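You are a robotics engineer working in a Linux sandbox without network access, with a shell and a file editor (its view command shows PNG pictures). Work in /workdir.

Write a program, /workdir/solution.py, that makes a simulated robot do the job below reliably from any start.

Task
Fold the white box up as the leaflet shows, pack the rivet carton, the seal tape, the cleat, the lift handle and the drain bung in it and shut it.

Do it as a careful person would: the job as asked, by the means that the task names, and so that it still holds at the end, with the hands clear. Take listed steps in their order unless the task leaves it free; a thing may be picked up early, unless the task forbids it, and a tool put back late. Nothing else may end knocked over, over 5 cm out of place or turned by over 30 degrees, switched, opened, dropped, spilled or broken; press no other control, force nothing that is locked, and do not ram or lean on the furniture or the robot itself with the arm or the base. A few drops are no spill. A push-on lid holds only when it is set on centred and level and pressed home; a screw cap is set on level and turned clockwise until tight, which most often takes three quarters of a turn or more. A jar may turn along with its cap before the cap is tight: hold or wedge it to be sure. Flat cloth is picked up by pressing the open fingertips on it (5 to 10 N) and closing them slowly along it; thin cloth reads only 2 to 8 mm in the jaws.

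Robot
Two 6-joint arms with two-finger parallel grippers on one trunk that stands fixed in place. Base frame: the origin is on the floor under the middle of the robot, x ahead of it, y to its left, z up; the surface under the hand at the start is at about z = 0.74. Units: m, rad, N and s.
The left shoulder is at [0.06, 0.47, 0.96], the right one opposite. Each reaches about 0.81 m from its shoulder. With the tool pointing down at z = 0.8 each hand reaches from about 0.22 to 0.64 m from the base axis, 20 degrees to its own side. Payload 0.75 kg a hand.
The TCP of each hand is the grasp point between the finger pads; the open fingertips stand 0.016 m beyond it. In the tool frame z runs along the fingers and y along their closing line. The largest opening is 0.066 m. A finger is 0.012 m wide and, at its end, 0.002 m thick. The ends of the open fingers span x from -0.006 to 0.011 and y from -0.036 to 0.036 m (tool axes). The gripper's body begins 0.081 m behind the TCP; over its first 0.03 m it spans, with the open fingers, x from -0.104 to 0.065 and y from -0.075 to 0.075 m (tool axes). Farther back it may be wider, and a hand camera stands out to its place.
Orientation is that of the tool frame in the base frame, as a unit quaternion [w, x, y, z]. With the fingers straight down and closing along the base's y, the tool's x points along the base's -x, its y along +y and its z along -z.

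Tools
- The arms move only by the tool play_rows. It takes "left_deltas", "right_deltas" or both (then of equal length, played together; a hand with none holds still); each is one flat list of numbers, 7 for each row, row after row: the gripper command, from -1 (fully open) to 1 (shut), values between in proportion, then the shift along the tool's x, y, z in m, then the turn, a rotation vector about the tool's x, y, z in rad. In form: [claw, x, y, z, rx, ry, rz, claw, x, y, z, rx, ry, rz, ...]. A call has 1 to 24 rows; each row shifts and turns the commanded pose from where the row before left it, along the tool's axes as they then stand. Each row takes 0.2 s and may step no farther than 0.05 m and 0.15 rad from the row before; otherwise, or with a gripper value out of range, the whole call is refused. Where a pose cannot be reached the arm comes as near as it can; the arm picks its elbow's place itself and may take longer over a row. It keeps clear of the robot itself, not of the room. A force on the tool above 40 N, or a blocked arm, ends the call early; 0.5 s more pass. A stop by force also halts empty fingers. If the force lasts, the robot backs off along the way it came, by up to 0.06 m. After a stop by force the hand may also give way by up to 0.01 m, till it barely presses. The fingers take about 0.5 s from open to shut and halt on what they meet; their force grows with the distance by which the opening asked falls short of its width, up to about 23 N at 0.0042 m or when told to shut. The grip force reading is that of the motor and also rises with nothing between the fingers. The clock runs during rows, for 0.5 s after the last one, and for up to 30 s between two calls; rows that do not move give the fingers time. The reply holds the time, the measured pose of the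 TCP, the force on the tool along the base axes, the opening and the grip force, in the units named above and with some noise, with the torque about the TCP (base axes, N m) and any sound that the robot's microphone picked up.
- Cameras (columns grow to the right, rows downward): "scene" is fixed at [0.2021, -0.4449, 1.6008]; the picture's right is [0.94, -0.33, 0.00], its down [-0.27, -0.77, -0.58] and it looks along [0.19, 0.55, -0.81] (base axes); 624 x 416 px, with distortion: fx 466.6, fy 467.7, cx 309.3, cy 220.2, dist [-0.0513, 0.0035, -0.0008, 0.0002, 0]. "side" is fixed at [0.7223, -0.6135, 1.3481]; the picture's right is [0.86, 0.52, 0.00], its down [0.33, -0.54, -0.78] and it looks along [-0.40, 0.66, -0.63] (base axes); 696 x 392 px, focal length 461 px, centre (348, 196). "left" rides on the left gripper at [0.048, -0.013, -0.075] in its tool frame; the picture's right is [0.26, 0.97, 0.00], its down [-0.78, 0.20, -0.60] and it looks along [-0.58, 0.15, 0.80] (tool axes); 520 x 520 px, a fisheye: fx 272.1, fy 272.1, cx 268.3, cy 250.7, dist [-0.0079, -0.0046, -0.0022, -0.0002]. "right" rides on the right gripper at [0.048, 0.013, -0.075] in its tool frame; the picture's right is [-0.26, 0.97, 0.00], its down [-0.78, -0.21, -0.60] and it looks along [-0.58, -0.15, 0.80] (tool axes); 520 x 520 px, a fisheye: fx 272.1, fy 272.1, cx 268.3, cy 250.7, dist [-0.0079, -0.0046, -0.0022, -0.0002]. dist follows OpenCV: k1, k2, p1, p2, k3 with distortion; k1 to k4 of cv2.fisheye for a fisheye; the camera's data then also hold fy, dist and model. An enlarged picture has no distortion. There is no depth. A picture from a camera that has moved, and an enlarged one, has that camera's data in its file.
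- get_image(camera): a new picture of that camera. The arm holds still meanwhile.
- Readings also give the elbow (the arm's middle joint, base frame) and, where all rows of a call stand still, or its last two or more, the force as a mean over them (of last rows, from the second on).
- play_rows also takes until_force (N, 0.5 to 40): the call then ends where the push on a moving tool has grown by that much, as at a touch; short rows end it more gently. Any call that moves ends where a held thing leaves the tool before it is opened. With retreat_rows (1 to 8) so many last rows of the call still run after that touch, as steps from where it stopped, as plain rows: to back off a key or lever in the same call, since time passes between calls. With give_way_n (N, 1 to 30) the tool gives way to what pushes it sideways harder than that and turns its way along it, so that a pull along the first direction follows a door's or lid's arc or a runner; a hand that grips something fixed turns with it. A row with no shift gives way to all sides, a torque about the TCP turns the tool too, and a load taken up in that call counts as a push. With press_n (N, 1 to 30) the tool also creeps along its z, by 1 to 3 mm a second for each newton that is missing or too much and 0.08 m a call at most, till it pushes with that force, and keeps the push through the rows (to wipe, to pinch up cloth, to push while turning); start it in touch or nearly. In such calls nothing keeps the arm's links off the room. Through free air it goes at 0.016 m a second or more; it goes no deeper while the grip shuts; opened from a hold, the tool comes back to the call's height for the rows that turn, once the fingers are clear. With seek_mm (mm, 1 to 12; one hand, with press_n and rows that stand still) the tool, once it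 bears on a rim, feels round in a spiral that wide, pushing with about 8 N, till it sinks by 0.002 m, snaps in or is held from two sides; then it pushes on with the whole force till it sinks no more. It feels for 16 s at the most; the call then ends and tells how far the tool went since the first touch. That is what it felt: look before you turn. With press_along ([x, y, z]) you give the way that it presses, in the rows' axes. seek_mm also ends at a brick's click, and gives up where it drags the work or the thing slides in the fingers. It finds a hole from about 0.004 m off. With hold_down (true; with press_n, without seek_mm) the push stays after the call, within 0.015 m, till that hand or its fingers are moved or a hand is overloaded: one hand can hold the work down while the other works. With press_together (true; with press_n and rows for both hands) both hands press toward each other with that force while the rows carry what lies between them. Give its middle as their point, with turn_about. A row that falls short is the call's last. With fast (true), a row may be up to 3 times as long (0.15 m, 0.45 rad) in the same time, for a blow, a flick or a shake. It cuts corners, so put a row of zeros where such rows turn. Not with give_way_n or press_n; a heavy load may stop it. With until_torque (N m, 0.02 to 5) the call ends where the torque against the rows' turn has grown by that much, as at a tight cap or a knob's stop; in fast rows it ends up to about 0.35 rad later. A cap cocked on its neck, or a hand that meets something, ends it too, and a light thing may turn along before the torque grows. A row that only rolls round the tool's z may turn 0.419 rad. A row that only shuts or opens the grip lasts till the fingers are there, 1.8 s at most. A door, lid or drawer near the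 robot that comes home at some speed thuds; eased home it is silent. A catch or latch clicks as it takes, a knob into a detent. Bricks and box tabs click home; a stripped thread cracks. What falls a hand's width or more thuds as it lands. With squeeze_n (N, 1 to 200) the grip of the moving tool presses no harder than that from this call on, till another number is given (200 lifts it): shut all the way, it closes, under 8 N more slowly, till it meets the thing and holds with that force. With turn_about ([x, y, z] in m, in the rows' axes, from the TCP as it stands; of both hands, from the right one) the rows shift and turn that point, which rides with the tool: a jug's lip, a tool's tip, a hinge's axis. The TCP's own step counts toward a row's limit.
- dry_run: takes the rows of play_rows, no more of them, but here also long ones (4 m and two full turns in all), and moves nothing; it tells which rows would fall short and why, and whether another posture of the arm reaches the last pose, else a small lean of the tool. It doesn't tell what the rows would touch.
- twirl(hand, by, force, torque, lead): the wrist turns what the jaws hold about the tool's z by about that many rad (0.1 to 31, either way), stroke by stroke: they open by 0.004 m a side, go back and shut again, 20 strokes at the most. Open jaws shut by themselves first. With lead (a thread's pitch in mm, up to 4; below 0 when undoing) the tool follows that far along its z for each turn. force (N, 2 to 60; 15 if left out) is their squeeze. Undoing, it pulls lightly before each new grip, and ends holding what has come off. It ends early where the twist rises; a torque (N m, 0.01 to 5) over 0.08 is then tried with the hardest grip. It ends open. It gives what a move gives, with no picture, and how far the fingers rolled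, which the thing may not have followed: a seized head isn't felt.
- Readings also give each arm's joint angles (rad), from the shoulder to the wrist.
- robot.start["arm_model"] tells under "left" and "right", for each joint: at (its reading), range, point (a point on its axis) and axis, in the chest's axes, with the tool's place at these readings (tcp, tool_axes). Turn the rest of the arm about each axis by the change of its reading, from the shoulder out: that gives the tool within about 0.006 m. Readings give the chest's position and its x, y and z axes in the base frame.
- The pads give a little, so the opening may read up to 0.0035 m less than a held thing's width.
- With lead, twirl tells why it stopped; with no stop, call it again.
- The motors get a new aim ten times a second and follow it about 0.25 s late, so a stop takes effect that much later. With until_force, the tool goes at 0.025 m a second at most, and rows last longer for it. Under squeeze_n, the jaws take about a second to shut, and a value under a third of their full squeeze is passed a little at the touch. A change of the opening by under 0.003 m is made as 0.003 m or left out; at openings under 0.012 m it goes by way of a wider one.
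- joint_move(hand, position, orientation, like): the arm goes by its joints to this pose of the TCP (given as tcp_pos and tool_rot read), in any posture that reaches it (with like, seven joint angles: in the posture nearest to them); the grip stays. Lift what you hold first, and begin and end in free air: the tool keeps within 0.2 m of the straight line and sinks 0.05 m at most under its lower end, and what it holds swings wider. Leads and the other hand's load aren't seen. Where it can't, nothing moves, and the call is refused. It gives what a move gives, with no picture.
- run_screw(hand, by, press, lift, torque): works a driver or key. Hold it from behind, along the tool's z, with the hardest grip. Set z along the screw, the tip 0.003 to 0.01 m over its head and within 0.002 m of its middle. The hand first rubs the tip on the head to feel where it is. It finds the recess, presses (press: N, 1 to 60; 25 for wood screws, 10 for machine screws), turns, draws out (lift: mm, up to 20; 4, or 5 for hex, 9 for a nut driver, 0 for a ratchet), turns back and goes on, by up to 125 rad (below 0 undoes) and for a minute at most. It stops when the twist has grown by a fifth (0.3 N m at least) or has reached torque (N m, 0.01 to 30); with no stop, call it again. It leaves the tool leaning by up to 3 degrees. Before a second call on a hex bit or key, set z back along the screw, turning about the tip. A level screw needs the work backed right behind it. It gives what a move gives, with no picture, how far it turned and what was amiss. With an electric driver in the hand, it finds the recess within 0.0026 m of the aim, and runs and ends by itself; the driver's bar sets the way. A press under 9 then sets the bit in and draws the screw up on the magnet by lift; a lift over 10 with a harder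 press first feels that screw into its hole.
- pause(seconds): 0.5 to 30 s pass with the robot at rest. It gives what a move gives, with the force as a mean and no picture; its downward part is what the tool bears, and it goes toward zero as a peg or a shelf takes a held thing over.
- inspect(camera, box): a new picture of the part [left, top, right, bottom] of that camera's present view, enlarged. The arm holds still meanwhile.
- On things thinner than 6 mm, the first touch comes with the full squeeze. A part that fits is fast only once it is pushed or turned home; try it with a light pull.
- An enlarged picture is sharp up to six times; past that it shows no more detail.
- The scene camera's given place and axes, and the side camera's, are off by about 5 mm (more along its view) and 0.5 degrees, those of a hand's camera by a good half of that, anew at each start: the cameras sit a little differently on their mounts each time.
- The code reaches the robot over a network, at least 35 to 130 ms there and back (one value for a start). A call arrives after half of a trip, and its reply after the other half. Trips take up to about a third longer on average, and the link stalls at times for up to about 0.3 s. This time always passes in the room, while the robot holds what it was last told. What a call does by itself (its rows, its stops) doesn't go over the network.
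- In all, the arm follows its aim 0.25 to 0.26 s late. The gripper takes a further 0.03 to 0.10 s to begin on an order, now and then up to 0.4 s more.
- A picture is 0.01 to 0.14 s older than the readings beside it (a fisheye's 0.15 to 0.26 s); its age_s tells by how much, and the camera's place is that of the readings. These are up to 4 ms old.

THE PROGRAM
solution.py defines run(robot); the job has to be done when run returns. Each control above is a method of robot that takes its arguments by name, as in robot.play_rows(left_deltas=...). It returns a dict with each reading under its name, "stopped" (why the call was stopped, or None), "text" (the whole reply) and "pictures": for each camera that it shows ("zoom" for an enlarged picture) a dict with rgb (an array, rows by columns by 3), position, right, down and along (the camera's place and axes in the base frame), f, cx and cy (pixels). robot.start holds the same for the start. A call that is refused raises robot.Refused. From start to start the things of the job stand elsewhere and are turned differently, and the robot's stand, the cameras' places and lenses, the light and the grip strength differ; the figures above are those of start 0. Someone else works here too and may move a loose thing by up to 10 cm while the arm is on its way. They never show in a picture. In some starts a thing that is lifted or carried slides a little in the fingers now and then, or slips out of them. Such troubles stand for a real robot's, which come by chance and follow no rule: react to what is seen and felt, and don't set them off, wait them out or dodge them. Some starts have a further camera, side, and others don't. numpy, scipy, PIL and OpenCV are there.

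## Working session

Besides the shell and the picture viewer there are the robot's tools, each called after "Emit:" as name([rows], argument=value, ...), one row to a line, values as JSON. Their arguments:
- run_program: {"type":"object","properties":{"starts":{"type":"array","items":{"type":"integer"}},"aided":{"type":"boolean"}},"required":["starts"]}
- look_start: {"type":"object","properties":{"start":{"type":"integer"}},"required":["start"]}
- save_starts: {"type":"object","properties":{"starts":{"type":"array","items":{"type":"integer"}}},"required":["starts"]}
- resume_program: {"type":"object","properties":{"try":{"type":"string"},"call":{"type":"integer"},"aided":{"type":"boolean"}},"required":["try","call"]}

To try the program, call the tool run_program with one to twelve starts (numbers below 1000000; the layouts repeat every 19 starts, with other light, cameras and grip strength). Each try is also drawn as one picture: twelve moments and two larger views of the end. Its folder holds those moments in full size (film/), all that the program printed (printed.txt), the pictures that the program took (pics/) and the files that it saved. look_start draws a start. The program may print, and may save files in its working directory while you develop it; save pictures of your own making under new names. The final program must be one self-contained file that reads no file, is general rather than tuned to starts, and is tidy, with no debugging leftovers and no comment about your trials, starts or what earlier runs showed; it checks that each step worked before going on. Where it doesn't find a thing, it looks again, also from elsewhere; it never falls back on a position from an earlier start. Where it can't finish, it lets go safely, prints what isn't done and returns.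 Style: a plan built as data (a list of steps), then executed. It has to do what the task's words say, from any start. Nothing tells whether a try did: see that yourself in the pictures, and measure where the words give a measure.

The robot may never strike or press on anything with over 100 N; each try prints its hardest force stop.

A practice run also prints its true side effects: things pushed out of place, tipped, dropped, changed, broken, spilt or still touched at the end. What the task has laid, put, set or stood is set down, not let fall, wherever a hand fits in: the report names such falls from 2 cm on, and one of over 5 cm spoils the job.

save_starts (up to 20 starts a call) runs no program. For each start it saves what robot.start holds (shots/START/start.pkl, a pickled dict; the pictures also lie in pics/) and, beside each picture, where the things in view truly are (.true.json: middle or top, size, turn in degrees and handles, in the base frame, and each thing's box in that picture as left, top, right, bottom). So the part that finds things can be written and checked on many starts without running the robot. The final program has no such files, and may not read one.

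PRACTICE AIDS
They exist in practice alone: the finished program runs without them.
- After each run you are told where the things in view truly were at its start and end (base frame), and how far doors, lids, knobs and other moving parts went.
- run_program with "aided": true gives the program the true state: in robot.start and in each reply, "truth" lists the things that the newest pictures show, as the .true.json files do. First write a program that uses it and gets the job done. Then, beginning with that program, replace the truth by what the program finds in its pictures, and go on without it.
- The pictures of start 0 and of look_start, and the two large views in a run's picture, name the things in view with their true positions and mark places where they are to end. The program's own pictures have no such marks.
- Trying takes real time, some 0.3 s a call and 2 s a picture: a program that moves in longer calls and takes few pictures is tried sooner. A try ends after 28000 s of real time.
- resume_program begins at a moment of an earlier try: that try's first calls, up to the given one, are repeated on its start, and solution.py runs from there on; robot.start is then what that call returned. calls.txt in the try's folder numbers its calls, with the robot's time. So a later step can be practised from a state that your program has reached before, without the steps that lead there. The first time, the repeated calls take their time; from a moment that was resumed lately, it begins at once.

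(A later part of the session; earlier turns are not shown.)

Emit:
run_program(starts=[229,230,231,234,236,238,241,242,243,244], aided=true)

```text
start 229: the program ran to its end; ended at 865 s after 520 calls; force stops 0; side effects: none; picture: runs/094_start229/film.png
truly, at the start (base frame, m): white box middle [0.31, 0.175, 0.741], turned -1.0 degrees; rivet carton middle [0.394, -0.08, 0.75], turned -134.0 degrees; white box inside top [0.31, 0.177, 0.743], turned -1.0 degrees; seal tape middle [0.524, -0.23, 0.749], turned -107.0 degrees; cleat middle [0.368, -0.257, 0.749], turned 150.0 degrees; lift handle middle [0.513, -0.061, 0.75], turned 115.0 degrees; drain bung middle [0.295, -0.109, 0.75], turned 32.0 degrees; lamp rocker middle [0.37, -0.33, 0.759], turned -87.0 degrees; white box front wall middle [0.308, 0.074, 0.741], turned to -0.0 degrees (shut 90.0, open 0.0); white box wall top middle [0.307, 0.046, 0.741], turned to -0.0 degrees (shut 90.0, open 0.0); white box inner wall middle [0.307, 0.019, 0.741], turned to -0.0 degrees (shut 90.0, open 0.0); white box right front ear middle [0.434, 0.071, 0.741], turned to -0.0 degrees (shut 90.0, open 0.0); voltmeter middle [0.455, -0.345, 0.754], turned -86.0 degrees; white box right side middle [0.436, 0.173, 0.741], turned to 0.0 degrees (shut 90.0, open 0.0); lamp rocker middle [0.37, -0.386, 0.759], turned -94.0 degrees; white box left front ear middle [0.182, 0.075, 0.741], turned to -0.0 degrees (shut 90.0, open 0.0)
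truly, at the end (base frame, m): white box middle [0.344, 0.08, 0.741], turned -7.0 degrees; rivet carton middle [0.373, 0.076, 0.753], turned -97.0 degrees; white box inside top [0.344, 0.081, 0.743], turned -7.0 degrees; seal tape middle [0.317, 0.058, 0.752], turned -79.0 degrees; cleat middle [0.282, 0.09, 0.752], turned 82.0 degrees; lift handle middle [0.414, 0.075, 0.753], turned 82.0 degrees; drain bung middle [0.327, 0.119, 0.753], turned 83.0 degrees; lamp rocker middle [0.37, -0.386, 0.759], turned -94.0 degrees; lamp rocker middle [0.37, -0.442, 0.759], turned -88.0 degrees; lamp rocker middle [0.37, -0.33, 0.759], turned -87.0 degrees; horn rocker middle [0.37, -0.498, 0.759], turned -92.0 degrees; power outlet barrel middle [0.455, -0.42, 0.76], turned -90.0 degrees; voltmeter middle [0.455, -0.345, 0.754], turned -86.0 degrees; main switch grip middle [0.455, -0.488, 0.756], turned -96.0 degrees; cube relay middle [0.53, -0.421, 0.758], turned -93.0 degrees; cube relay middle [0.53, -0.355, 0.758], turned -85.0 degrees
truly, parts that move: white box front wall turns from 90 (shut) to 0 (open) degrees: -0 at the start, -2.3 to 90.9 on the way, 89.4 at the end; white box wall top turns from 90 (shut) to 0 (open) degrees: -0 at the start, -0.1 to 97.4 on the way, 89 at the end; white box inner wall turns from 90 (shut) to 0 (open) degrees: -0 at the start, -0 to 110.3 on the way, 90.1 at the end; white box right front ear turns from 90 (shut) to 0 (open) degrees: -0 at the start, -28.3 to 152.2 on the way, 89.6 at the end; white box right side turns from 90 (shut) to 0 (open) degrees: 0 at the start, 0 to 148.6 on the way, 89.9 at the end; white box left front ear turns from 90 (shut) to 0 (open) degrees: -0 at the start, -28 to 153.1 on the way, 89.6 at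 the end; white box lid flap turns from 90 (shut) to 0 (open) degrees: 0 at the start, -11.3 to 116.4 on the way, 85.4 at the end; white box lid turns from 90 (shut) to 0 (open) degrees: 0 at the start, -6.4 to 94.3 on the way, 94.3 at the end

start 230: the program ran to its end; ended at 972 s after 561 calls; force stops 0; side effects: none; picture: runs/094_start230/film.png
truly, at the start (base frame, m): white box middle [0.385, 0.121, 0.741], turned -11.0 degrees; rivet carton middle [0.479, -0.115, 0.75], turned 160.0 degrees; white box inside top [0.386, 0.123, 0.743], turned -11.0 degrees; seal tape middle [0.472, -0.257, 0.749], turned -120.0 degrees; cleat middle [0.576, -0.063, 0.749], turned 158.0 degrees; lift handle middle [0.625, -0.219, 0.75], turned -1.0 degrees; drain bung middle [0.357, -0.17, 0.75], turned 26.0 degrees; white box left side middle [0.261, 0.145, 0.741], turned to 0.0 degrees (shut 90.0, open 0.0); lamp rocker middle [0.37, -0.33, 0.759], turned -87.0 degrees; white box front wall middle [0.366, 0.022, 0.741], turned to -0.0 degrees (shut 90.0, open 0.0); white box left front ear middle [0.242, 0.044, 0.741], turned to -0.0 degrees (shut 90.0, open 0.0); white box back wall middle [0.404, 0.221, 0.741], turned to -0.0 degrees (shut 90.0, open 0.0); white box wall top middle [0.361, -0.006, 0.741], turned to -0.0 degrees (shut 90.0, open 0.0); white box left back ear middle [0.28, 0.244, 0.741], turned to 0.0 degrees (shut 90.0, open 0.0); voltmeter middle [0.455, -0.345, 0.754], turned -86.0 degrees; white box inner wall middle [0.356, -0.032, 0.741], turned to -0.0 degrees (shut 90.0, open 0.0)
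truly, at the end (base frame, m): white box middle [0.347, 0.083, 0.741], turned -13.0 degrees; rivet carton middle [0.377, 0.082, 0.753], turned -103.0 degrees; white box inside top [0.347, 0.085, 0.743], turned -13.0 degrees; seal tape middle [0.322, 0.062, 0.752], turned -89.0 degrees; cleat middle [0.284, 0.095, 0.752], turned -100.0 degrees; lift handle middle [0.413, 0.069, 0.753], turned 76.0 degrees; drain bung middle [0.331, 0.116, 0.753], turned 77.0 degrees; lamp rocker middle [0.37, -0.386, 0.759], turned -94.0 degrees; lamp rocker middle [0.37, -0.442, 0.759], turned -88.0 degrees; lamp rocker middle [0.37, -0.33, 0.759], turned -87.0 degrees; horn rocker middle [0.37, -0.498, 0.759], turned -92.0 degrees; power outlet barrel middle [0.455, -0.42, 0.76], turned -90.0 degrees; voltmeter middle [0.455, -0.345, 0.754], turned -86.0 degrees; main switch grip middle [0.455, -0.488, 0.756], turned -96.0 degrees; cube relay middle [0.53, -0.421, 0.758], turned -93.0 degrees; cube relay middle [0.53, -0.355, 0.758], turned -85.0 degrees
truly, parts that move: white box left side turns from 90 (shut) to 0 (open) degrees: 0 at the start, 0 to 149.5 on the way, 89.6 at the end; white box front wall turns from 90 (shut) to 0 (open) degrees: -0 at the start, -3.9 to 91 on the way, 89.4 at the end; white box left front ear turns from 90 (shut) to 0 (open) degrees: -0 at the start, -31 to 152.8 on the way, 89.6 at the end; white box back wall turns from 90 (shut) to 0 (open) degrees: -0 at the start, -1 to 90.5 on the way, 87.5 at the end; white box wall top turns from 90 (shut) to 0 (open) degrees: -0 at the start, -0 to 97.2 on the way, 89.9 at the end; white box left back ear turns from 90 (shut) to 0 (open) degrees: 0 at the start, -31.3 to 154.6 on the way, 86 at the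 end; white box inner wall turns from 90 (shut) to 0 (open) degrees: -0 at the start, -0 to 109.9 on the way, 89.2 at the end; white box left lid wing turns from 90 (shut) to 0 (open) degrees: 0 at the start, 0 to 163.5 on the way, 92.4 at the end

start 231: the program ran to its end; ended at 921 s after 534 calls; force stops 0; side effects: none; picture: runs/094_start231/film.png
truly, at the start (base frame, m): white box middle [0.336, 0.142, 0.741], turned 24.0 degrees; rivet carton middle [0.4, -0.235, 0.75], turned 0.0 degrees; white box inside top [0.336, 0.144, 0.743], turned 24.0 degrees; seal tape middle [0.334, -0.148, 0.749], turned 163.0 degrees; cleat middle [0.498, -0.054, 0.749], turned -15.0 degrees; lift handle middle [0.548, -0.193, 0.75], turned 118.0 degrees; drain bung middle [0.45, -0.172, 0.75], turned -18.0 degrees; voltmeter middle [0.405, -0.295, 0.754], turned -86.0 degrees; lamp rocker middle [0.32, -0.28, 0.759], turned -87.0 degrees; cube relay middle [0.48, -0.305, 0.758], turned -85.0 degrees; lamp rocker middle [0.32, -0.336, 0.759], turned -94.0 degrees; power outlet barrel middle [0.405, -0.37, 0.76], turned -90.0 degrees; white box right side middle [0.451, 0.194, 0.741], turned to 0.0 degrees (shut 90.0, open 0.0); cube relay middle [0.48, -0.371, 0.758], turned -93.0 degrees; white box front wall middle [0.378, 0.05, 0.741], turned to -0.0 degrees (shut 90.0, open 0.0); lamp rocker middle [0.32, -0.392, 0.759], turned -88.0 degrees
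truly, at the end (base frame, m): white box middle [0.332, 0.085, 0.741], turned 0.0 degrees; rivet carton middle [0.368, 0.087, 0.753], turned -90.0 degrees; white box inside top [0.332, 0.086, 0.743], turned 0.0 degrees; seal tape middle [0.312, 0.063, 0.752], turned 7.0 degrees; cleat middle [0.271, 0.091, 0.752], turned 91.0 degrees; drain bung middle [0.311, 0.12, 0.753], turned 90.0 degrees; lamp rocker middle [0.32, -0.392, 0.759], turned -88.0 degrees; horn rocker middle [0.32, -0.448, 0.759], turned -92.0 degrees; lamp rocker middle [0.32, -0.336, 0.759], turned -94.0 degrees; lamp rocker middle [0.32, -0.28, 0.759], turned -87.0 degrees; power outlet barrel middle [0.405, -0.37, 0.76], turned -90.0 degrees; main switch grip middle [0.405, -0.438, 0.756], turned -96.0 degrees; voltmeter middle [0.403, -0.3, 0.754], turned -89.0 degrees; cube relay middle [0.48, -0.371, 0.758], turned -93.0 degrees; cube relay middle [0.48, -0.305, 0.758], turned -85.0 degrees; white box left back ear middle [0.258, 0.158, 0.766], turned to 89.4 degrees (shut 90.0, open 0.0)
truly, parts that move: white box right side turns from 90 (shut) to 0 (open) degrees: 0 at the start, 0 to 151.6 on the way, 89.9 at the end; white box front wall turns from 90 (shut) to 0 (open) degrees: -0 at the start, -2 to 90.6 on the way, 89.4 at the end; white box lid flap turns from 90 (shut) to 0 (open) degrees: 0 at the start, -9.1 to 116.5 on the way, 85.1 at the end; white box lid turns from 90 (shut) to 0 (open) degrees: 0 at the start, -5.5 to 94.6 on the way, 94.6 at the end; white box back wall turns from 90 (shut) to 0 (open) degrees: -0 at the start, -1 to 90.5 on the way, 87.6 at the end; white box right back ear turns from 90 (shut) to 0 (open) degrees: 0 at the start, -39.5 to 154.5 on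 the way, 90.1 at the end; white box right lid wing turns from 90 (shut) to 0 (open) degrees: 0 at the start, 0 to 165.5 on the way, 94.4 at the end; white box left back ear turns from 90 (shut) to 0 (open) degrees: 0 at the start, -24.8 to 154.1 on the way, 89.4 at the end

start 234: the program ran to its end; ended at 922 s after 539 calls; force stops 0; side effects: none; picture: runs/094_start234/film.png
truly, at the start (base frame, m): white box middle [0.401, 0.099, 0.741], turned 8.0 degrees; rivet carton middle [0.508, -0.193, 0.75], turned 93.0 degrees; white box inside top [0.401, 0.1, 0.743], turned 8.0 degrees; seal tape middle [0.632, -0.188, 0.749], turned -16.0 degrees; cleat middle [0.434, -0.168, 0.749], turned -54.0 degrees; lift handle middle [0.326, -0.335, 0.75], turned -167.0 degrees; drain bung middle [0.341, -0.163, 0.75], turned -19.0 degrees; white box left side middle [0.276, 0.082, 0.741], turned to 0.0 degrees (shut 90.0, open 0.0); white box front wall middle [0.414, -0.002, 0.741], turned to -0.0 degrees (shut 90.0, open 0.0); white box left front ear middle [0.29, -0.02, 0.741], turned to -0.0 degrees (shut 90.0, open 0.0); white box wall top middle [0.418, -0.029, 0.741], turned to -0.0 degrees (shut 90.0, open 0.0); white box back wall middle [0.388, 0.199, 0.741], turned to -0.0 degrees (shut 90.0, open 0.0); white box left back ear middle [0.263, 0.182, 0.741], turned to 0.0 degrees (shut 90.0, open 0.0); white box inner wall middle [0.422, -0.057, 0.741], turned to -0.0 degrees (shut 90.0, open 0.0); lamp rocker middle [0.37, -0.43, 0.759], turned -87.0 degrees; white box right side middle [0.526, 0.115, 0.741], turned to 0.0 degrees (shut 90.0, open 0.0)
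truly, at the end (base frame, m): white box middle [0.377, 0.07, 0.741], turned -7.0 degrees; rivet carton middle [0.408, 0.067, 0.753], turned 86.0 degrees; white box inside top [0.378, 0.072, 0.743], turned -7.0 degrees; seal tape middle [0.353, 0.048, 0.752], turned 64.0 degrees; cleat middle [0.314, 0.076, 0.752], turned -96.0 degrees; lift handle middle [0.446, 0.065, 0.753], turned 83.0 degrees; drain bung middle [0.359, 0.105, 0.753], turned 84.0 degrees; lamp rocker middle [0.37, -0.43, 0.759], turned -87.0 degrees; lamp rocker middle [0.37, -0.486, 0.759], turned -94.0 degrees; lamp rocker middle [0.37, -0.542, 0.759], turned -88.0 degrees; voltmeter middle [0.455, -0.445, 0.754], turned -86.0 degrees; power outlet barrel middle [0.455, -0.52, 0.76], turned -90.0 degrees; horn rocker middle [0.37, -0.598, 0.759], turned -92.0 degrees; cube relay middle [0.53, -0.455, 0.758], turned -85.0 degrees; cube relay middle [0.53, -0.521, 0.758], turned -93.0 degrees; white box left back ear middle [0.313, 0.152, 0.766], turned to 89.4 degrees (shut 90.0, open 0.0)
truly, parts that move: white box left side turns from 90 (shut) to 0 (open) degrees: 0 at the start, 0 to 152.1 on the way, 89.9 at the end; white box front wall turns from 90 (shut) to 0 (open) degrees: -0 at the start, -2 to 90.6 on the way, 89.4 at the end; white box left front ear turns from 90 (shut) to 0 (open) degrees: -0 at the start, -40.7 to 153.8 on the way, 89.6 at the end; white box wall top turns from 90 (shut) to 0 (open) degrees: -0 at the start, -0.1 to 97.5 on the way, 84.3 at the end; white box back wall turns from 90 (shut) to 0 (open) degrees: -0 at the start, -1.1 to 90.5 on the way, 87.5 at the end; white box left back ear turns from 90 (shut) to 0 (open) degrees: 0 at the start, -41.1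 to 154.4 on the way, 89.4 at the end; white box inner wall turns from 90 (shut) to 0 (open) degrees: -0 at the start, -0 to 109.5 on the way, 94.8 at the end; white box right side turns from 90 (shut) to 0 (open) degrees: 0 at the start, 0 to 148.4 on the way, 89.9 at the end

start 236: the program ran to its end; ended at 955 s after 556 calls; force stops 0; side effects: none; picture: runs/094_start236/film.png
truly, at the start (base frame, m): white box middle [0.414, 0.066, 0.741], turned -7.0 degrees; rivet carton middle [0.511, -0.313, 0.75], turned 100.0 degrees; white box inside top [0.415, 0.068, 0.743], turned -7.0 degrees; seal tape middle [0.512, -0.201, 0.749], turned 89.0 degrees; cleat middle [0.635, -0.118, 0.749], turned 175.0 degrees; lift handle middle [0.582, -0.198, 0.75], turned 102.0 degrees; drain bung middle [0.42, -0.189, 0.75], turned 17.0 degrees; white box left side middle [0.289, 0.081, 0.741], turned to 0.0 degrees (shut 90.0, open 0.0); lamp rocker middle [0.37, -0.38, 0.759], turned -87.0 degrees; white box left front ear middle [0.277, -0.021, 0.741], turned to -0.0 degrees (shut 90.0, open 0.0); white box left back ear middle [0.301, 0.181, 0.741], turned to 0.0 degrees (shut 90.0, open 0.0); white box inner wall middle [0.396, -0.089, 0.741], turned to -0.0 degrees (shut 90.0, open 0.0); voltmeter middle [0.455, -0.395, 0.754], turned -86.0 degrees; white box front wall middle [0.402, -0.034, 0.741], turned to -0.0 degrees (shut 90.0, open 0.0); lamp rocker middle [0.37, -0.436, 0.759], turned -94.0 degrees; white box wall top middle [0.399, -0.062, 0.741], turned to -0.0 degrees (shut 90.0, open 0.0)
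truly, at the end (base frame, m): white box middle [0.362, 0.076, 0.741], turned -12.0 degrees; rivet carton middle [0.392, 0.067, 0.753], turned 78.0 degrees; white box inside top [0.363, 0.078, 0.743], turned -12.0 degrees; seal tape middle [0.339, 0.057, 0.752], turned 128.0 degrees; cleat middle [0.3, 0.091, 0.752], turned -103.0 degrees; lift handle middle [0.429, 0.066, 0.753], turned 77.0 degrees; lamp rocker middle [0.37, -0.38, 0.759], turned -87.0 degrees; lamp rocker middle [0.37, -0.436, 0.759], turned -94.0 degrees; lamp rocker middle [0.37, -0.492, 0.759], turned -88.0 degrees; horn rocker middle [0.37, -0.548, 0.759], turned -92.0 degrees; voltmeter middle [0.455, -0.395, 0.754], turned -86.0 degrees; power outlet barrel middle [0.455, -0.47, 0.76], turned -90.0 degrees; main switch grip middle [0.455, -0.538, 0.756], turned -96.0 degrees; cube relay middle [0.53, -0.405, 0.758], turned -85.0 degrees; cube relay middle [0.53, -0.471, 0.758], turned -93.0 degrees; white box left back ear middle [0.306, 0.164, 0.766], turned to 89.4 degrees (shut 90.0, open 0.0)
truly, parts that move: white box left side turns from 90 (shut) to 0 (open) degrees: 0 at the start, 0 to 147.6 on the way, 89.1 at the end; white box left front ear turns from 90 (shut) to 0 (open) degrees: -0 at the start, -26.1 to 154.2 on the way, 89.6 at the end; white box left back ear turns from 90 (shut) to 0 (open) degrees: 0 at the start, -26.4 to 154.1 on the way, 89.4 at the end; white box inner wall turns from 90 (shut) to 0 (open) degrees: -0 at the start, -0 to 110 on the way, 90.1 at the end; white box front wall turns from 90 (shut) to 0 (open) degrees: -0 at the start, -2.9 to 91 on the way, 89.4 at the end; white box wall top turns from 90 (shut) to 0 (open) degrees: -0 at the start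, -0.1 to 97.4 on the way, 89 at the end; white box left lid wing turns from 90 (shut) to 0 (open) degrees: 0 at the start, 0 to 164.6 on the way, 93.9 at the end; white box lid flap turns from 90 (shut) to 0 (open) degrees: 0 at the start, -9.1 to 117.6 on the way, 85.6 at the end

start 238: the program ran to its end; ended at 965 s after 557 calls; force stops 0; side effects: none; picture: runs/094_start238/film.png
truly, at the start (base frame, m): white box middle [0.361, 0.203, 0.741], turned 33.0 degrees; rivet carton middle [0.633, -0.126, 0.75], turned 114.0 degrees; white box inside top [0.36, 0.205, 0.743], turned 33.0 degrees; seal tape middle [0.407, -0.085, 0.749], turned -85.0 degrees; cleat middle [0.513, -0.008, 0.749], turned 67.0 degrees; lift handle middle [0.262, -0.1, 0.75], turned -104.0 degrees; drain bung middle [0.391, -0.158, 0.75], turned -30.0 degrees; white box front wall middle [0.416, 0.118, 0.741], turned to -0.0 degrees (shut 90.0, open 0.0); white box back wall middle [0.306, 0.288, 0.741], turned to -0.0 degrees (shut 90.0, open 0.0); white box left front ear middle [0.31, 0.049, 0.741], turned to -0.0 degrees (shut 90.0, open 0.0); white box right side middle [0.467, 0.271, 0.741], turned to 0.0 degrees (shut 90.0, open 0.0); white box wall top middle [0.431, 0.095, 0.741], turned to -0.0 degrees (shut 90.0, open 0.0); white box left side middle [0.255, 0.135, 0.741], turned to 0.0 degrees (shut 90.0, open 0.0); white box inner wall middle [0.445, 0.071, 0.741], turned to -0.0 degrees (shut 90.0, open 0.0); white box right front ear middle [0.522, 0.185, 0.741], turned to -0.0 degrees (shut 90.0, open 0.0); white box right back ear middle [0.412, 0.356, 0.741], turned to 0.0 degrees (shut 90.0, open 0.0)
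truly, at the end (base frame, m): white box middle [0.33, 0.084, 0.741], turned -3.0 degrees; rivet carton middle [0.359, 0.08, 0.753], turned 87.0 degrees; white box inside top [0.33, 0.086, 0.743], turned -3.0 degrees; seal tape middle [0.311, 0.063, 0.752], turned -26.0 degrees; cleat middle [0.267, 0.084, 0.752], turned 86.0 degrees; drain bung middle [0.307, 0.116, 0.753], turned 87.0 degrees; lamp rocker middle [0.37, -0.386, 0.759], turned -94.0 degrees; lamp rocker middle [0.37, -0.442, 0.759], turned -88.0 degrees; lamp rocker middle [0.37, -0.33, 0.759], turned -87.0 degrees; horn rocker middle [0.37, -0.498, 0.759], turned -92.0 degrees; power outlet barrel middle [0.455, -0.42, 0.76], turned -90.0 degrees; voltmeter middle [0.455, -0.345, 0.754], turned -86.0 degrees; main switch grip middle [0.455, -0.488, 0.756], turned -96.0 degrees; cube relay middle [0.53, -0.421, 0.758], turned -93.0 degrees; cube relay middle [0.53, -0.355, 0.758], turned -85.0 degrees; white box left back ear middle [0.26, 0.162, 0.766], turned to 89.4 degrees (shut 90.0, open 0.0)
truly, parts that move: white box front wall turns from 90 (shut) to 0 (open) degrees: -0 at the start, -2.4 to 90.6 on the way, 89.4 at the end; white box back wall turns from 90 (shut) to 0 (open) degrees: -0 at the start, -1.1 to 90.5 on the way, 87.5 at the end; white box left front ear turns from 90 (shut) to 0 (open) degrees: -0 at the start, -28 to 152.8 on the way, 89.6 at the end; white box right side turns from 90 (shut) to 0 (open) degrees: 0 at the start, 0 to 151.7 on the way, 90 at the end; white box wall top turns from 90 (shut) to 0 (open) degrees: -0 at the start, -0.1 to 97.5 on the way, 88.5 at the end; white box left side turns from 90 (shut) to 0 (open) degrees: 0 at the start, 0 to 148.5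 on the way, 89.1 at the end; white box inner wall turns from 90 (shut) to 0 (open) degrees: -0 at the start, -0 to 109.9 on the way, 90.6 at the end; white box right front ear turns from 90 (shut) to 0 (open) degrees: -0 at the start, -39.3 to 151.7 on the way, 89.6 at the end

start 241: the program ran to its end; ended at 975 s after 565 calls; force stops 0; side effects: none; picture: runs/094_start241/film.png
truly, at the start (base frame, m): white box middle [0.35, 0.149, 0.741], turned -11.0 degrees; rivet carton middle [0.335, -0.312, 0.75], turned -141.0 degrees; white box inside top [0.35, 0.15, 0.743], turned -11.0 degrees; seal tape middle [0.479, -0.23, 0.749], turned 99.0 degrees; cleat middle [0.541, -0.03, 0.749], turned -68.0 degrees; lift handle middle [0.427, -0.1, 0.75], turned 81.0 degrees; drain bung middle [0.326, -0.186, 0.75], turned -30.0 degrees; white box front wall middle [0.331, 0.049, 0.741], turned to -0.0 degrees (shut 90.0, open 0.0); white box wall top middle [0.326, 0.022, 0.741], turned to -0.0 degrees (shut 90.0, open 0.0); white box left front ear middle [0.207, 0.072, 0.741], turned to -0.0 degrees (shut 90.0, open 0.0); voltmeter middle [0.405, -0.395, 0.754], turned -86.0 degrees; white box inner wall middle [0.321, -0.005, 0.741], turned to -0.0 degrees (shut 90.0, open 0.0); cube relay middle [0.48, -0.405, 0.758], turned -85.0 degrees; lamp rocker middle [0.32, -0.38, 0.759], turned -87.0 degrees; white box left side middle [0.226, 0.172, 0.741], turned to 0.0 degrees (shut 90.0, open 0.0); lamp rocker middle [0.32, -0.436, 0.759], turned -94.0 degrees
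truly, at the end (base frame, m): white box middle [0.33, 0.065, 0.741], turned 2.0 degrees; rivet carton middle [0.364, 0.069, 0.753], turned 95.0 degrees; white box inside top [0.33, 0.067, 0.743], turned 2.0 degrees; seal tape middle [0.311, 0.04, 0.752], turned -53.0 degrees; cleat middle [0.266, 0.061, 0.752], turned -88.0 degrees; lift handle middle [0.401, 0.074, 0.753], turned -88.0 degrees; drain bung middle [0.306, 0.092, 0.753], turned 91.0 degrees; lamp rocker middle [0.32, -0.38, 0.759], turned -87.0 degrees; lamp rocker middle [0.32, -0.436, 0.759], turned -94.0 degrees; lamp rocker middle [0.32, -0.492, 0.759], turned -88.0 degrees; voltmeter middle [0.405, -0.395, 0.754], turned -86.0 degrees; power outlet barrel middle [0.405, -0.47, 0.76], turned -90.0 degrees; horn rocker middle [0.32, -0.548, 0.759], turned -92.0 degrees; main switch grip middle [0.405, -0.538, 0.756], turned -96.0 degrees; cube relay middle [0.48, -0.405, 0.758], turned -85.0 degrees; cube relay middle [0.48, -0.471, 0.758], turned -93.0 degrees
truly, parts that move: white box front wall turns from 90 (shut) to 0 (open) degrees: -0 at the start, -1.6 to 90.5 on the way, 89.4 at the end; white box wall top turns from 90 (shut) to 0 (open) degrees: -0 at the start, -0.1 to 97.3 on the way, 87.9 at the end; white box left front ear turns from 90 (shut) to 0 (open) degrees: -0 at the start, -28.5 to 153.7 on the way, 89.6 at the end; white box inner wall turns from 90 (shut) to 0 (open) degrees: -0 at the start, -0 to 110.4 on the way, 91.2 at the end; white box left side turns from 90 (shut) to 0 (open) degrees: 0 at the start, 0 to 148.7 on the way, 89.1 at the end; white box left lid wing turns from 90 (shut) to 0 (open) degrees: 0 at the start, 0 to 164.6 on the way, 93.9 at the end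; white box back wall turns from 90 (shut) to 0 (open) degrees: -0 at the start, -1 to 90.5 on the way, 87.5 at the end; white box lid turns from 90 (shut) to 0 (open) degrees: 0 at the start, -8.5 to 93.3 on the way, 93.3 at the end

start 242: the program ran to its end; ended at 838 s after 489 calls; force stops 0; side effects: none; picture: runs/094_start242/film.png
truly, at the start (base frame, m): white box middle [0.423, 0.274, 0.741], turned -19.0 degrees; rivet carton middle [0.64, 0.089, 0.75], turned 65.0 degrees; white box inside top [0.423, 0.276, 0.743], turned -19.0 degrees; seal tape middle [0.5, 0.009, 0.749], turned 42.0 degrees; cleat middle [0.401, -0.061, 0.749], turned -170.0 degrees; lift handle middle [0.431, -0.177, 0.75], turned 175.0 degrees; drain bung middle [0.538, -0.121, 0.75], turned -26.0 degrees; white box front wall middle [0.391, 0.178, 0.741], turned to -0.0 degrees (shut 90.0, open 0.0); white box wall top middle [0.382, 0.152, 0.741], turned to -0.0 degrees (shut 90.0, open 0.0); white box inner wall middle [0.373, 0.126, 0.741], turned to -0.0 degrees (shut 90.0, open 0.0); lamp rocker middle [0.42, -0.23, 0.759], turned -87.0 degrees; white box left front ear middle [0.271, 0.217, 0.741], turned to -0.0 degrees (shut 90.0, open 0.0); white box left side middle [0.303, 0.315, 0.741], turned to 0.0 degrees (shut 90.0, open 0.0); white box right front ear middle [0.51, 0.137, 0.741], turned to -0.0 degrees (shut 90.0, open 0.0); lamp rocker middle [0.42, -0.286, 0.759], turned -94.0 degrees; white box right side middle [0.542, 0.234, 0.741], turned to 0.0 degrees (shut 90.0, open 0.0)
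truly, at the end (base frame, m): white box middle [0.35, 0.097, 0.741], turned -11.0 degrees; rivet carton middle [0.694, 0.072, 0.75], turned 67.0 degrees; white box inside top [0.35, 0.099, 0.743], turned -11.0 degrees; seal tape middle [0.506, 0.006, 0.749], turned 46.0 degrees; cleat middle [0.401, -0.061, 0.749], turned -170.0 degrees; lift handle middle [0.431, -0.177, 0.75], turned 175.0 degrees; drain bung middle [0.538, -0.121, 0.75], turned -26.0 degrees; white box lid flap middle [0.393, 0.317, 0.879], turned to 65.5 degrees (shut 90.0, open 0.0); white box left lid wing middle [0.287, 0.276, 0.832], turned to 94.8 degrees (shut 90.0, open 0.0); white box lid middle [0.383, 0.266, 0.816], turned to -0.4 degrees (shut 90.0, open 0.0); white box right lid wing middle [0.475, 0.239, 0.832], turned to 94.6 degrees (shut 90.0, open 0.0); white box wall top middle [0.336, 0.025, 0.791], turned to 89.5 degrees (shut 90.0, open 0.0); lamp rocker middle [0.42, -0.23, 0.759], turned -87.0 degrees; white box front wall middle [0.335, 0.022, 0.766], turned to 89.4 degrees (shut 90.0, open 0.0); white box right front ear middle [0.407, 0.012, 0.766], turned to 89.6 degrees (shut 90.0, open 0.0); white box left back ear middle [0.292, 0.185, 0.766], turned to 86.1 degrees (shut 90.0, open 0.0)
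truly, parts that move: white box front wall turns from 90 (shut) to 0 (open) degrees: -0 at the start, -2.7 to 90.6 on the way, 89.4 at the end; white box wall top turns from 90 (shut) to 0 (open) degrees: -0 at the start, -0.1 to 97.4 on the way, 89.5 at the end; white box inner wall turns from 90 (shut) to 0 (open) degrees: -0 at the start, -0 to 110.5 on the way, 89.6 at the end; white box left front ear turns from 90 (shut) to 0 (open) degrees: -0 at the start, -39.7 to 154.1 on the way, 89.6 at the end; white box left side turns from 90 (shut) to 0 (open) degrees: 0 at the start, 0 to 151.8 on the way, 90 at the end; white box right front ear turns from 90 (shut) to 0 (open) degrees: -0 at the start, -23.3 to 153.4 on the way, 89.6 at the end; white box right side turns from 90 (shut) to 0 (open) degrees: 0 at the start, 0 to 146.6 on the way, 90 at the end; white box left back ear turns from 90 (shut) to 0 (open) degrees: 0 at the start, -40.1 to 154.5 on the way, 86.1 at the end

start 243: the program ran to its end; ended at 959 s after 545 calls; force stops 0; side effects: none; picture: runs/094_start243/film.png
truly, at the start (base frame, m): white box middle [0.329, 0.251, 0.741], turned 28.0 degrees; rivet carton middle [0.441, -0.058, 0.75], turned -123.0 degrees; white box inside top [0.328, 0.252, 0.743], turned 28.0 degrees; seal tape middle [0.401, -0.154, 0.749], turned -178.0 degrees; cleat middle [0.583, -0.077, 0.749], turned 124.0 degrees; lift handle middle [0.279, -0.141, 0.75], turned -32.0 degrees; drain bung middle [0.281, -0.037, 0.75], turned 15.0 degrees; leaflet middle [0.617, 0.235, 0.873], turned -85.0 degrees; white box right side middle [0.44, 0.309, 0.741], turned to 0.0 degrees (shut 90.0, open 0.0); white box front wall middle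 [0.376, 0.161, 0.741], turned to -0.0 degrees (shut 90.0, open 0.0); white box right front ear middle [0.488, 0.219, 0.741], turned to -0.0 degrees (shut 90.0, open 0.0); white box wall top middle [0.389, 0.136, 0.741], turned to -0.0 degrees (shut 90.0, open 0.0); white box back wall middle [0.281, 0.34, 0.741], turned to -0.0 degrees (shut 90.0, open 0.0); white box inner wall middle [0.401, 0.112, 0.741], turned to -0.0 degrees (shut 90.0, open 0.0); white box right back ear middle [0.393, 0.398, 0.741], turned to 0.0 degrees (shut 90.0, open 0.0); white box left front ear middle [0.265, 0.101, 0.741], turned to -0.0 degrees (shut 90.0, open 0.0)
truly, at the end (base frame, m): white box middle [0.349, 0.108, 0.741], turned -11.0 degrees; rivet carton middle [0.378, 0.101, 0.753], turned -100.0 degrees; white box inside top [0.349, 0.11, 0.743], turned -11.0 degrees; seal tape middle [0.324, 0.084, 0.752], turned -103.0 degrees; cleat middle [0.287, 0.119, 0.752], turned 77.0 degrees; lift handle middle [0.416, 0.093, 0.753], turned 78.0 degrees; drain bung middle [0.33, 0.14, 0.753], turned 79.0 degrees; lamp rocker middle [0.32, -0.392, 0.759], turned -88.0 degrees; horn rocker middle [0.32, -0.448, 0.759], turned -92.0 degrees; lamp rocker middle [0.32, -0.336, 0.759], turned -94.0 degrees; lamp rocker middle [0.32, -0.28, 0.759], turned -87.0 degrees; power outlet barrel middle [0.405, -0.37, 0.76], turned -90.0 degrees; main switch grip middle [0.405, -0.438, 0.756], turned -96.0 degrees; voltmeter middle [0.405, -0.295, 0.754], turned -86.0 degrees; cube relay middle [0.48, -0.371, 0.758], turned -93.0 degrees; cube relay middle [0.48, -0.305, 0.758], turned -85.0 degrees
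truly, parts that move: white box right side turns from 90 (shut) to 0 (open) degrees: 0 at the start, 0 to 151.7 on the way, 89.8 at the end; white box front wall turns from 90 (shut) to 0 (open) degrees: -0 at the start, -1 to 90.6 on the way, 89.4 at the end; white box right front ear turns from 90 (shut) to 0 (open) degrees: -0 at the start, -39.3 to 152.8 on the way, 89.6 at the end; white box wall top turns from 90 (shut) to 0 (open) degrees: -0 at the start, -0.1 to 97.4 on the way, 91.1 at the end; white box back wall turns from 90 (shut) to 0 (open) degrees: -0 at the start, -1 to 90.5 on the way, 87.6 at the end; white box inner wall turns from 90 (shut) to 0 (open) degrees: -0 at the start, -0 to 110.1 on the way, 88.1 at the end; white box right back ear turns from 90 (shut) to 0 (open) degrees: 0 at the start, -39.7 to 152.5 on the way, 90.1 at the end; white box left front ear turns from 90 (shut) to 0 (open) degrees: -0 at the start, -34.7 to 154.3 on the way, 89.6 at the end

start 244: the program ran to its end; ended at 1024 s after 577 calls; force stops 0; side effects: none; picture: runs/094_start244/film.png
truly, at the start (base frame, m): white box middle [0.38, 0.1, 0.741], turned -15.0 degrees; rivet carton middle [0.636, -0.178, 0.75], turned 83.0 degrees; white box inside top [0.38, 0.102, 0.743], turned -15.0 degrees; seal tape middle [0.312, -0.163, 0.749], turned -89.0 degrees; cleat middle [0.502, -0.126, 0.749], turned 120.0 degrees; lift handle middle [0.607, -0.09, 0.75], turned 157.0 degrees; drain bung middle [0.421, -0.116, 0.75], turned 7.0 degrees; white box left side middle [0.258, 0.132, 0.741], turned to 0.0 degrees (shut 90.0, open 0.0); white box back wall middle [0.406, 0.198, 0.741], turned to -0.0 degrees (shut 90.0,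 open 0.0); white box left back ear middle [0.284, 0.23, 0.741], turned to 0.0 degrees (shut 90.0, open 0.0); white box front wall middle [0.354, 0.002, 0.741], turned to -0.0 degrees (shut 90.0, open 0.0); white box left front ear middle [0.232, 0.033, 0.741], turned to -0.0 degrees (shut 90.0, open 0.0); lamp rocker middle [0.37, -0.33, 0.759], turned -87.0 degrees; white box wall top middle [0.347, -0.025, 0.741], turned to -0.0 degrees (shut 90.0, open 0.0); white box inner wall middle [0.34, -0.051, 0.741], turned to -0.0 degrees (shut 90.0, open 0.0); white box right side middle [0.502, 0.068, 0.741], turned to 0.0 degrees (shut 90.0, open 0.0)
truly, at the end (base frame, m): white box middle [0.345, 0.083, 0.741], turned -9.0 degrees; rivet carton middle [0.375, 0.075, 0.753], turned 80.0 degrees; white box inside top [0.345, 0.084, 0.743], turned -9.0 degrees; seal tape middle [0.32, 0.063, 0.752], turned 146.0 degrees; cleat middle [0.282, 0.096, 0.752], turned 80.0 degrees; lift handle middle [0.413, 0.072, 0.753], turned -99.0 degrees; drain bung middle [0.328, 0.119, 0.753], turned 81.0 degrees; lamp rocker middle [0.37, -0.386, 0.759], turned -94.0 degrees; lamp rocker middle [0.37, -0.442, 0.759], turned -88.0 degrees; lamp rocker middle [0.37, -0.33, 0.759], turned -87.0 degrees; horn rocker middle [0.37, -0.498, 0.759], turned -92.0 degrees; power outlet barrel middle [0.455, -0.42, 0.76], turned -90.0 degrees; voltmeter middle [0.455, -0.345, 0.754], turned -86.0 degrees; main switch grip middle [0.455, -0.488, 0.756], turned -96.0 degrees; cube relay middle [0.53, -0.421, 0.758], turned -93.0 degrees; cube relay middle [0.53, -0.355, 0.758], turned -85.0 degrees
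truly, parts that move: white box left side turns from 90 (shut) to 0 (open) degrees: 0 at the start, 0 to 149.7 on the way, 89.5 at the end; white box back wall turns from 90 (shut) to 0 (open) degrees: -0 at the start, -1 to 90.5 on the way, 87.5 at the end; white box left back ear turns from 90 (shut) to 0 (open) degrees: 0 at the start, -32.7 to 154.7 on the way, 89.4 at the end; white box front wall turns from 90 (shut) to 0 (open) degrees: -0 at the start, -2.1 to 90.6 on the way, 89.5 at the end; white box left front ear turns from 90 (shut) to 0 (open) degrees: -0 at the start, -32.3 to 153 on the way, 89.6 at the end; white box wall top turns from 90 (shut) to 0 (open) degrees: -0 at the start, -0.1 to 97.4 on the way, 80.9 at the end; white box inner wall turns from 90 (shut) to 0 (open) degrees: -0 at the start, -0 to 110.2 on the way, 98.2 at the end; white box right side turns from 90 (shut) to 0 (open) degrees: 0 at the start, 0 to 147.8 on the way, 89.9 at the end
```

```bash
cd /workdir; bash dev/t.sh 094
```

```text
# 094_start229 520 take the hands away t=865.0
# 094_start230 561 take the hands away t=972.1
# 094_start231 534 take the hands away t=921.3
?? call 395 (-10, 'left deck', 0) ready_tray>make_room>drag>let_go
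TROUBLE 394 bring the tray near the things - no room (left deck) ['ready_tray', 'make_room', 'drag', 'let_go']
# 094_start234 539 take the hands away t=922.4
# 094_start236 556 take the hands away t=954.7
?? call 14 (-20, 'left joints', 21) survey>tour
?? call 16 (-16, 'left joints', 0) survey>tour
# 094_start238 557 take the hands away t=965.0
?? call 419 (-7, 'left deck', 0) ready_tray>make_room>drag>let_go
# 094_start241 565 take the hands away t=974.8
?? call 414 (-12, 'left deck', 0) ready_tray>make_room>drag>let_go
TROUBLE 413 bring the tray near the things - no room (left deck) ['ready_tray', 'make_room', 'drag', 'let_go']
# 094_start242 436 bring the tray near the things t=761.2
TROUBLE 438 pack the rivet carton - no hand can get at the rivet carton ['pack']
TROUBLE 449 pack the rivet carton - no hand can get at the rivet carton ['pack']
TROUBLE 462 pack the rivet carton - no hand can get at the rivet carton ['pack']
TROUBLE 475 pack the rivet carton - no hand can get at the rivet carton ['pack']
TROUBLE 488 pack the rivet carton - no hand can get at the rivet carton ['pack']
# 094_start243 545 take the hands away t=958.6
# 094_start244 577 take the hands away t=1023.6
```

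```bash
cd /workdir && for d in runs/094*; do echo "${d#runs/094_}: $(grep -E -A1 '^[0-9]+ ridge|rocked' $d/out.txt | grep -v '^--' | sed -E 's/ +/ /g; s/ridge \| l//; s/pic [0-9]+//; s/e\[[^]]*\]//; s/g[0-9.]+//; s/(far|near|.[fb]e)=[0-9()]+//g' | tr -d '\n' | cut -c1-230)"; done; grep -E "thing .*rivet|place|== snap" runs/094_start242/out.txt | sed -E 's/ +/ /g; s/ t=.*//' | cut -c1-130 | head -50
```

```text
start229: 274  [ 0.4 -66. 52.7]  F[-1.5 1.8 9.7]   off[-3 0]-0 inner=98 top=81279  [ -1.9 -65.4 51.7]  F[-0.1 0.9 20. ]   off[-3 0]-0 tilt 1 inner=90 top=89
start230: 288  [ -0. -68.1 53.4]  F[-1.6 3.6 13.7]   off[0 1]-0 tilt 2293  [ -0.9 -64.8 52.1]  F[-0.7 0.6 22. ]   off[0 1]-0 inner=87 top=92
start231: 273  [ -1.2 -68.1 52.4]  F[-2. 2.8 20.6]   off[0 3]-0 tilt 1 inner=89 top=90
start234: 291  [ -8.6 -55.2 26.5]  F[ 0.2 -1.7 1.5]   off[ 1 -1]1 inner=94 top=85
start236: 297  [ -1. -67.6 52.3]  F[-1.3 -1.2 23.9]   off[8 1]1 tilt 2 inner=88 top=91
start238:  rocked 12 12.6 !! call 276 ['heard: click, click'] None287  [ -0.9 -66. 51.7]  F[-1.6 -0.1 19.9]   off[0 3]0 inner=88 top=91
start241:  rocked 12 11.7 !! call 278 ['heard: click, click'] None287  [ -2.3 -67.9 52. ]  F[-0.3 1. 21.2]   off[3 2]-0 tilt 1 inner=89 top=90
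start242: 288  [ -0.9 -69.2 53.6]  F[-0.9 0.2 13.5]   off[-2 0]-0292  [ -1. -66.5 52.3]  F[-3.8 4.6 23.2]   off[-2 0]-0 tilt 1 inner=88 top=92
start243: 276  [ -2.2 -65.5 49.2]  F[-0.7 -0.1 22.3]   off[-1 0]0 tilt 1 inner=85 top=95
start244:  rocked 12 11.9 !! call 282 ['heard: click, click'] None291  [ -7.7 -52.6 29.8]  F[ 0.2 -0. 1.2]   off[-4 -1]0
 thing 39 rivet carton 0.49 off[1 9]87 tilt 0
== snap 39 find the blank and the things
 place -11 > 5 [345. 253. -6.] ['7 left joints@0', '7 right joints@0']
== snap 92 fold the far side up
 place -36 > 5 [380. 220. 4.] ['7 left joints@2', '7 left deck@0']
== snap 139 fold the near side up
== snap 153 fold the near back ear in
== snap 167 fold the far back ear in
 place -2 > 6 [375. 213. 0.] ['8 left joints@0']
== snap 189 fold the far front ear in
 place 0 > 4 [405. 274. -17.] ['5 the other arm@4']
== snap 214 fold the near front ear in
 place -30 > 5 [400. 213. -11.] ['7 right joints@0', '6 right joints@2']
== snap 245 raise the front wall
 place -130 > 4 [330. 114. 4.] ['9 right things@1', '6 right joints@1']
== snap 284 roll the inner wall over
== snap 295 press the tabs home
 place -20 > 6 [345. 114. 2.] ['11 right joints@1', '14 right joints@0']
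== snap 334 lift the lid off the table
== snap 348 fold the far wing
== snap 361 crease the far wing
 place 0 > 6 [355. 119. -2.] ['8 left joints@1']
== snap 397 fold the near wing
== snap 411 crease the near wing
== snap 425 fold the flap
 place -29 > 1 [350. 100. -11.] ['7 right joints@0', '15 right joints@0', '5 right deck@0', '3 right joints@0', '2 right joints@0'
 place 1 > 3 [352. 103. -11.] ['6 right joints@0', '14 right joints@0', '7 right deck@0', '1 right joints@0', '1 right joints@0']
== snap 436 bring the tray near the things
 thing 438 rivet carton 0.58 off[ 13 -14]-3 tilt 0
== snap 489 end
```

```bash
cd /workdir && bash dev/f.sh job best_place make_room slide drag ready_tray pack shift; cat dev/packing.py; bash dev/f.sh moves grasp
```

```text
    def best_place(self, paths, things, rising, needed, wanted=0.006):
        """The place for the box, near where it lies, that leaves most room."""
        rig, now = self.rig, np.array([*self.box.t[:2, 3], self.box.yaw])
        states = [self.box] + [self.box.copy({rising: angle}) for angle in (20, 40) if rising]
        shape = np.unique(np.vstack([box_balls(box.put(0, 0, 0), 0.015) for box in states]), axis=0)

        def merit(p, least):
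            cost, balls = 0.012 * np.linalg.norm((p - now) * [1, 1, 0.15]), shape.copy()
            balls[:, :2] = shape[:, :2] @ rz(p[2])[:2, :2].T + p[:2]
            clear = min(rig.ground.room(balls), off_deck(balls))
            room = wanted if p is now else min(wanted, clear - 0.003, 5 * clear)
            if rising:
                room = min(room, off_deck(balls) - 0.009)
            for thing in things:
                room = min(room, 0.2 * (cdist(balls[:, :2], thing.t[None, :2, 3]).min() - 0.06))
            for path in paths(self.box.put(*p)) if room - cost > least else ():
                room = min(room, rig.room(**path)) if room - cost > least else room
            return room - cost

        stay = merit(now, -1)
        best = max(stay + 0.002, needed), now
        if stay < 0.001:
            grid = list(itertools.product(np.arange(0.30, 0.47, 0.03), np.arange(0.06, 0.31, 0.04), (-0.4, -0.2, 0, 0.2)))
            steps = np.array(list(itertools.product((-1, 0, 1), repeat=3))) * [0.01, 0.014, 0.07]
            for k in range(3):
                for p in best[1] + steps / k if k else np.array(grid):
                    best = max(best, (merit(p, best[0]), p), key=first)
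            note_place(stay, best, paths)
        return self.box.put(*best[1])
    def make_room(self, paths, things=(), rising=None, needed=-1):
        """Bring the box to where there is room for the hands' paths, for taking these things and for a rising panel."""
        for attempt in range(7):
            step = difference(self.best_place(paths, things, rising, needed).t, self.box.t)
            length = np.linalg.norm(step * [1, 1, 1, 0, 0, 0.15])
            if length < 0.008:
                return
            way = [self.box.put(*(self.box.t[:2, 3] + k * step[:2]), self.box.yaw + k * step[5]) for k in np.linspace(0, 1, 6)]
            sides = [s for s in SIDES if self.box[SIDES[s]] > 75]
            self.leave_tray()
            self.drag(way, sides) if sides else self.slide(way, length, 5 + 1.5 * attempt)
    def slide(self, way, length, force):
        """Slide the flat blank with both hands pressing on it, as far as they have room; it follows them only in part."""
        rig = self.rig
        for count in (6, 4, 3):
            pads = {h: rig.roomiest({h: [pad(box, h, u, v, tilt, skew) for box in way[:count]]} for v in vs for skew in (0, -20, 20)
                                    for tilt in (20, 32, 44) for u in (0, -60, 70))[h]
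                    for h, vs in zip(HANDS, ((150, 40), (-155, -100)))}
            if rig.room(**pads) > -0.002:
                break
        self.press(**{h: pads[h][0] for h in HANDS})
        drag = {h: force * unit(pads[h][-1].p - pads[h][0].p) for h in HANDS}
        rig.move(speed=0.14, **{h: [g.but(0.08 * (g.p - pads[h][0].p), push=g.push + drag[h]) for g in pads[h][1:]] for h in HANDS})
        self.box = way[count // 2]
        self.lift(*HANDS, by=0.08)
        self.watch(*HANDS, shift=0.025 + 0.55 * length)
    def drag(self, way, sides):
        """Move the box by one of its upright sides."""
        self.park("right")
        paths = ([side_grip(box, s, tilt) for box in way] for tilt in (0, 20) for s in sides)
        path = self.rig.roomiest({"left": [backed(p[0], 0.05)] + p + [backed(p[-1], 0.05)]} for p in paths)["left"][1:-1]
        self.go("left", backed(path[0], 0.05, 0.034))
        self.take("left", path[0], 0.034)
        self.rig.move(left=[g.but(UP * 0.001) for g in path])
        self.box = way[-1]
        self.let_go("left", 0.034, 0.09)
        self.watch("left", shift=0.025)
    def ready_tray(self):
        """Bring the tray within the right hand's reach, if there is room for it."""
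        self.make_room(lambda box: [slot_reach(box, "right", thing) for thing in self.things.values()],
                       self.loose_things(), needed=-0.004)
        self.park()
    def pack(self, name):
        rig, thing = self.rig, self.things[name]
        for _ in range(8):
            require(thing.t is not None or self.seek_thing(thing), f"the {name} was not found")
            rig.ground.mark(self.loose_things())
            self.make_room(lambda box: [rig.roomiest(slot_reach(box, h, thing) for h in HANDS)], [thing])
            rig.ground.mark(self.loose_things(but=thing))
            planned, (hand, grip, place) = thing.t, Packer(rig, self.box, thing).plan()
            print("   plan", hand, grip, in_tray(self.box, place))
            hover = backed(grasp(thing, planned, *grip), 0.05, OPEN).but(UP * 0.04)
            self.go_alone(hand, hover)
            if not self.sight(thing, hand, planned[:3, 3]):
                require(self.seek_thing(thing, planned[:3, 3]), f"the {name} was not found")
                self.go_alone(hand, hover)
            if thing.align(planned):
                self.shift(thing, hand, grip, place)
                if in_tray(self.box, thing.t):
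                    del self.things[name]
                    return
        raise Trouble(f"the {name} could not be held")
    def shift(self, thing, hand, grip, place):
        """Take a thing and set it down at a place; if it is lost on the way, see where it went."""
        rig, width, squeeze = self.rig, thing.width(grip[0]), thing.squeeze
        take, drop = grasp(thing, thing.t, *grip), grasp(thing, place, *grip[:2]).but(gap=0)

        def held():
            return bool(0.4 * width < rig.gap(hand) < width + 0.012)

        def lower(goal):
            rig.settle(hand, 0.0015, tries=2, squeeze=squeeze)
            rig.move(speed=0.05, squeeze=squeeze, **{hand: goal})
            for _ in range(2):
                if rig.miss(hand)[2] < -0.003 and rig.reply[hand + "_ft_force"][2] < 6:
                    rig.settle(hand, axes=UP, tries=1, squeeze=squeeze)

        rig.move(**{hand: take.but(UP * 0.028)})
        lower(take)
        show("take", hand)
        require(rig.miss(hand)[2] > -0.007, "the fingers met something")
        rig.move(rest=7, squeeze=squeeze, **{hand: take.but(gap=0)})
        self.taken_at[hand], rig.lost_at = take, take.p
        show("shut", hand)
        for path in ([take.but(UP * CARRY, gap=0)], rig.way(hand, take.but(UP * CARRY), drop.but(UP * CARRY))):
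            if held():
                rig.move(speed=0.12, squeeze=squeeze, **{hand: path})
        if held() and in_tray(self.box, place):
            slot = inv(self.box.t) @ place
            self.watch(hand, shift=0.035)
            place = self.box.t @ slot
            drop = grasp(thing, place, *grip[:2]).but(gap=0)
            rig.move(squeeze=squeeze, **{hand: drop.but(UP * CARRY)})
        if held():
            lower(drop)
        show("drop", hand)
        arrived = held()
        del self.taken_at[hand]
        here = rig.here(hand).but(gap=min(rig.gap(hand) + 0.007, OPEN))
        rig.move(**{hand: [here] * 4 + [here.but(UP * (drop.p[2] + CARRY - here.p[2]))]})
        thing.t, thing.fell = place, thing.fell or not arrived
        if not arrived and not self.seek_thing(thing, rig.lost_at):
            require(in_tray(self.box, pose(rig.lost_at, DOWN), 0.03), f"the {thing.name} was lost")
            thing.t = self.box.t


# ---------------------------------------------------------------- planning how a thing gets into the box
class Packer:
    """Finds a hand, a grip and a place to set a thing down: in the box, or first at a handier spot on the table."""

    def __init__(self, rig, box, thing):
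        self.rig, self.box, self.thing, self.balls = rig, box, thing, box_balls(box, 0.015)
        self.ways = [(hand, grip) for grip in thing.grips() for hand in HANDS[::-1]]
        self.into_box = {}
        for hand, grip in self.ways:
            if grip[2] == 0 and thing.width(grip[0]) == thing.grip[2]:
                room, slot = max(((self.room(hand, grip, t), t) for t in slots(box, thing, grip[0])), key=first)
                if room > 0:
                    self.into_box[hand, grip] = slot

    def room(self, hand, grip, t):
        """The spare room of a hand at the thing, if that lay at t, and on its way up from there."""
        rig, goal = self.rig, grasp(self.thing, t, *grip)
        room = min(joint_room(rig.joints_for(hand, g)) for g in (goal, goal.but(UP * CARRY)))
        if room < -0.004:
            return room - 1
        q = rig.joints_for(hand, goal)
        if in_tray(self.box, t):
            gap = goal.gap - 0.01
            return min(rig.room(**{hand: goal}), tray_room(self.box, rig.cal.tool(hand, q), gap, body(hand, q, gap)))
        return min(room, rig.room(**{hand: goal}), apart(body(hand, q, goal.gap), self.balls) - 0.012)

    def takes(self, ways, t):
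        """These ways to take the thing at t with their room, the best first."""
        return sorted(((min(self.room(*way, t), 0.003), way) for way in ways), key=first, reverse=True)

    def spots(self):
        """Free places on the table, the nearest first."""
        spots = table_grid((0.45, -0.05), 0.2, 0.025, TABLE).reshape(-1, 3)
        for p in sorted(spots, key=lambda p: np.linalg.norm(p - self.thing.t[:3, 3])):
            ball = np.array([[*p, self.thing.size[0] / 2 + 0.012]])
            if p[0] > 0.29 and min(self.rig.ground.room(ball), apart(ball, self.balls)) > 0 and not in_tray(self.box, pose(p, DOWN)):
                yield from (pose(p, rz(yaw)) for yaw in np.radians(np.arange(0, 360, 30)))

    def plan(self):
        direct = self.takes(self.into_box, self.thing.t)[:1]
        takes = self.takes(self.ways, self.thing.t)
        if not direct or direct[0][0] < min(takes[0][0] - 0.004, 0):
            takes = [way for room, way in takes[:6] if room > max(takes[0][0] - 0.002, -0.02)]
            for t in self.spots() if takes else ():
                way = next(((hand, grip) for hand, grip in takes if self.room(hand, grip[:2], t) > 0), None)
                if way and any(self.room(*onward, t) > 0.005 for onward in self.into_box):
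                    return *way, t
        require(direct and direct[0][0] > -0.02, f"no hand can get at the {self.thing.name}")
        return *direct[0][1], self.into_box[direct[0][1]]
def grasp(thing, t, turn, tilt, skew=0):
    """The open jaws round a thing that lies at t; they are turned on it and lean along their faces."""
    r = rz(np.radians(turn + skew)) @ ry(np.radians(tilt)) @ DOWN
    goal = Goal([thing.grip[0], 0, 0.003], r, min(thing.width(turn) + 0.018 + 0.0007 * abs(skew), OPEN))
    depth = min((thing.grip[1] - resting(goal, 0).p[2]) / -r[2, 2], 0.015 if thing.fell else 0.012)
    return goal.but(p=t[:3, :3] @ ([thing.grip[0], 0, thing.grip[1]] + depth * r[:, 2]) + t[:3, 3], r=t[:3, :3] @ r)
```

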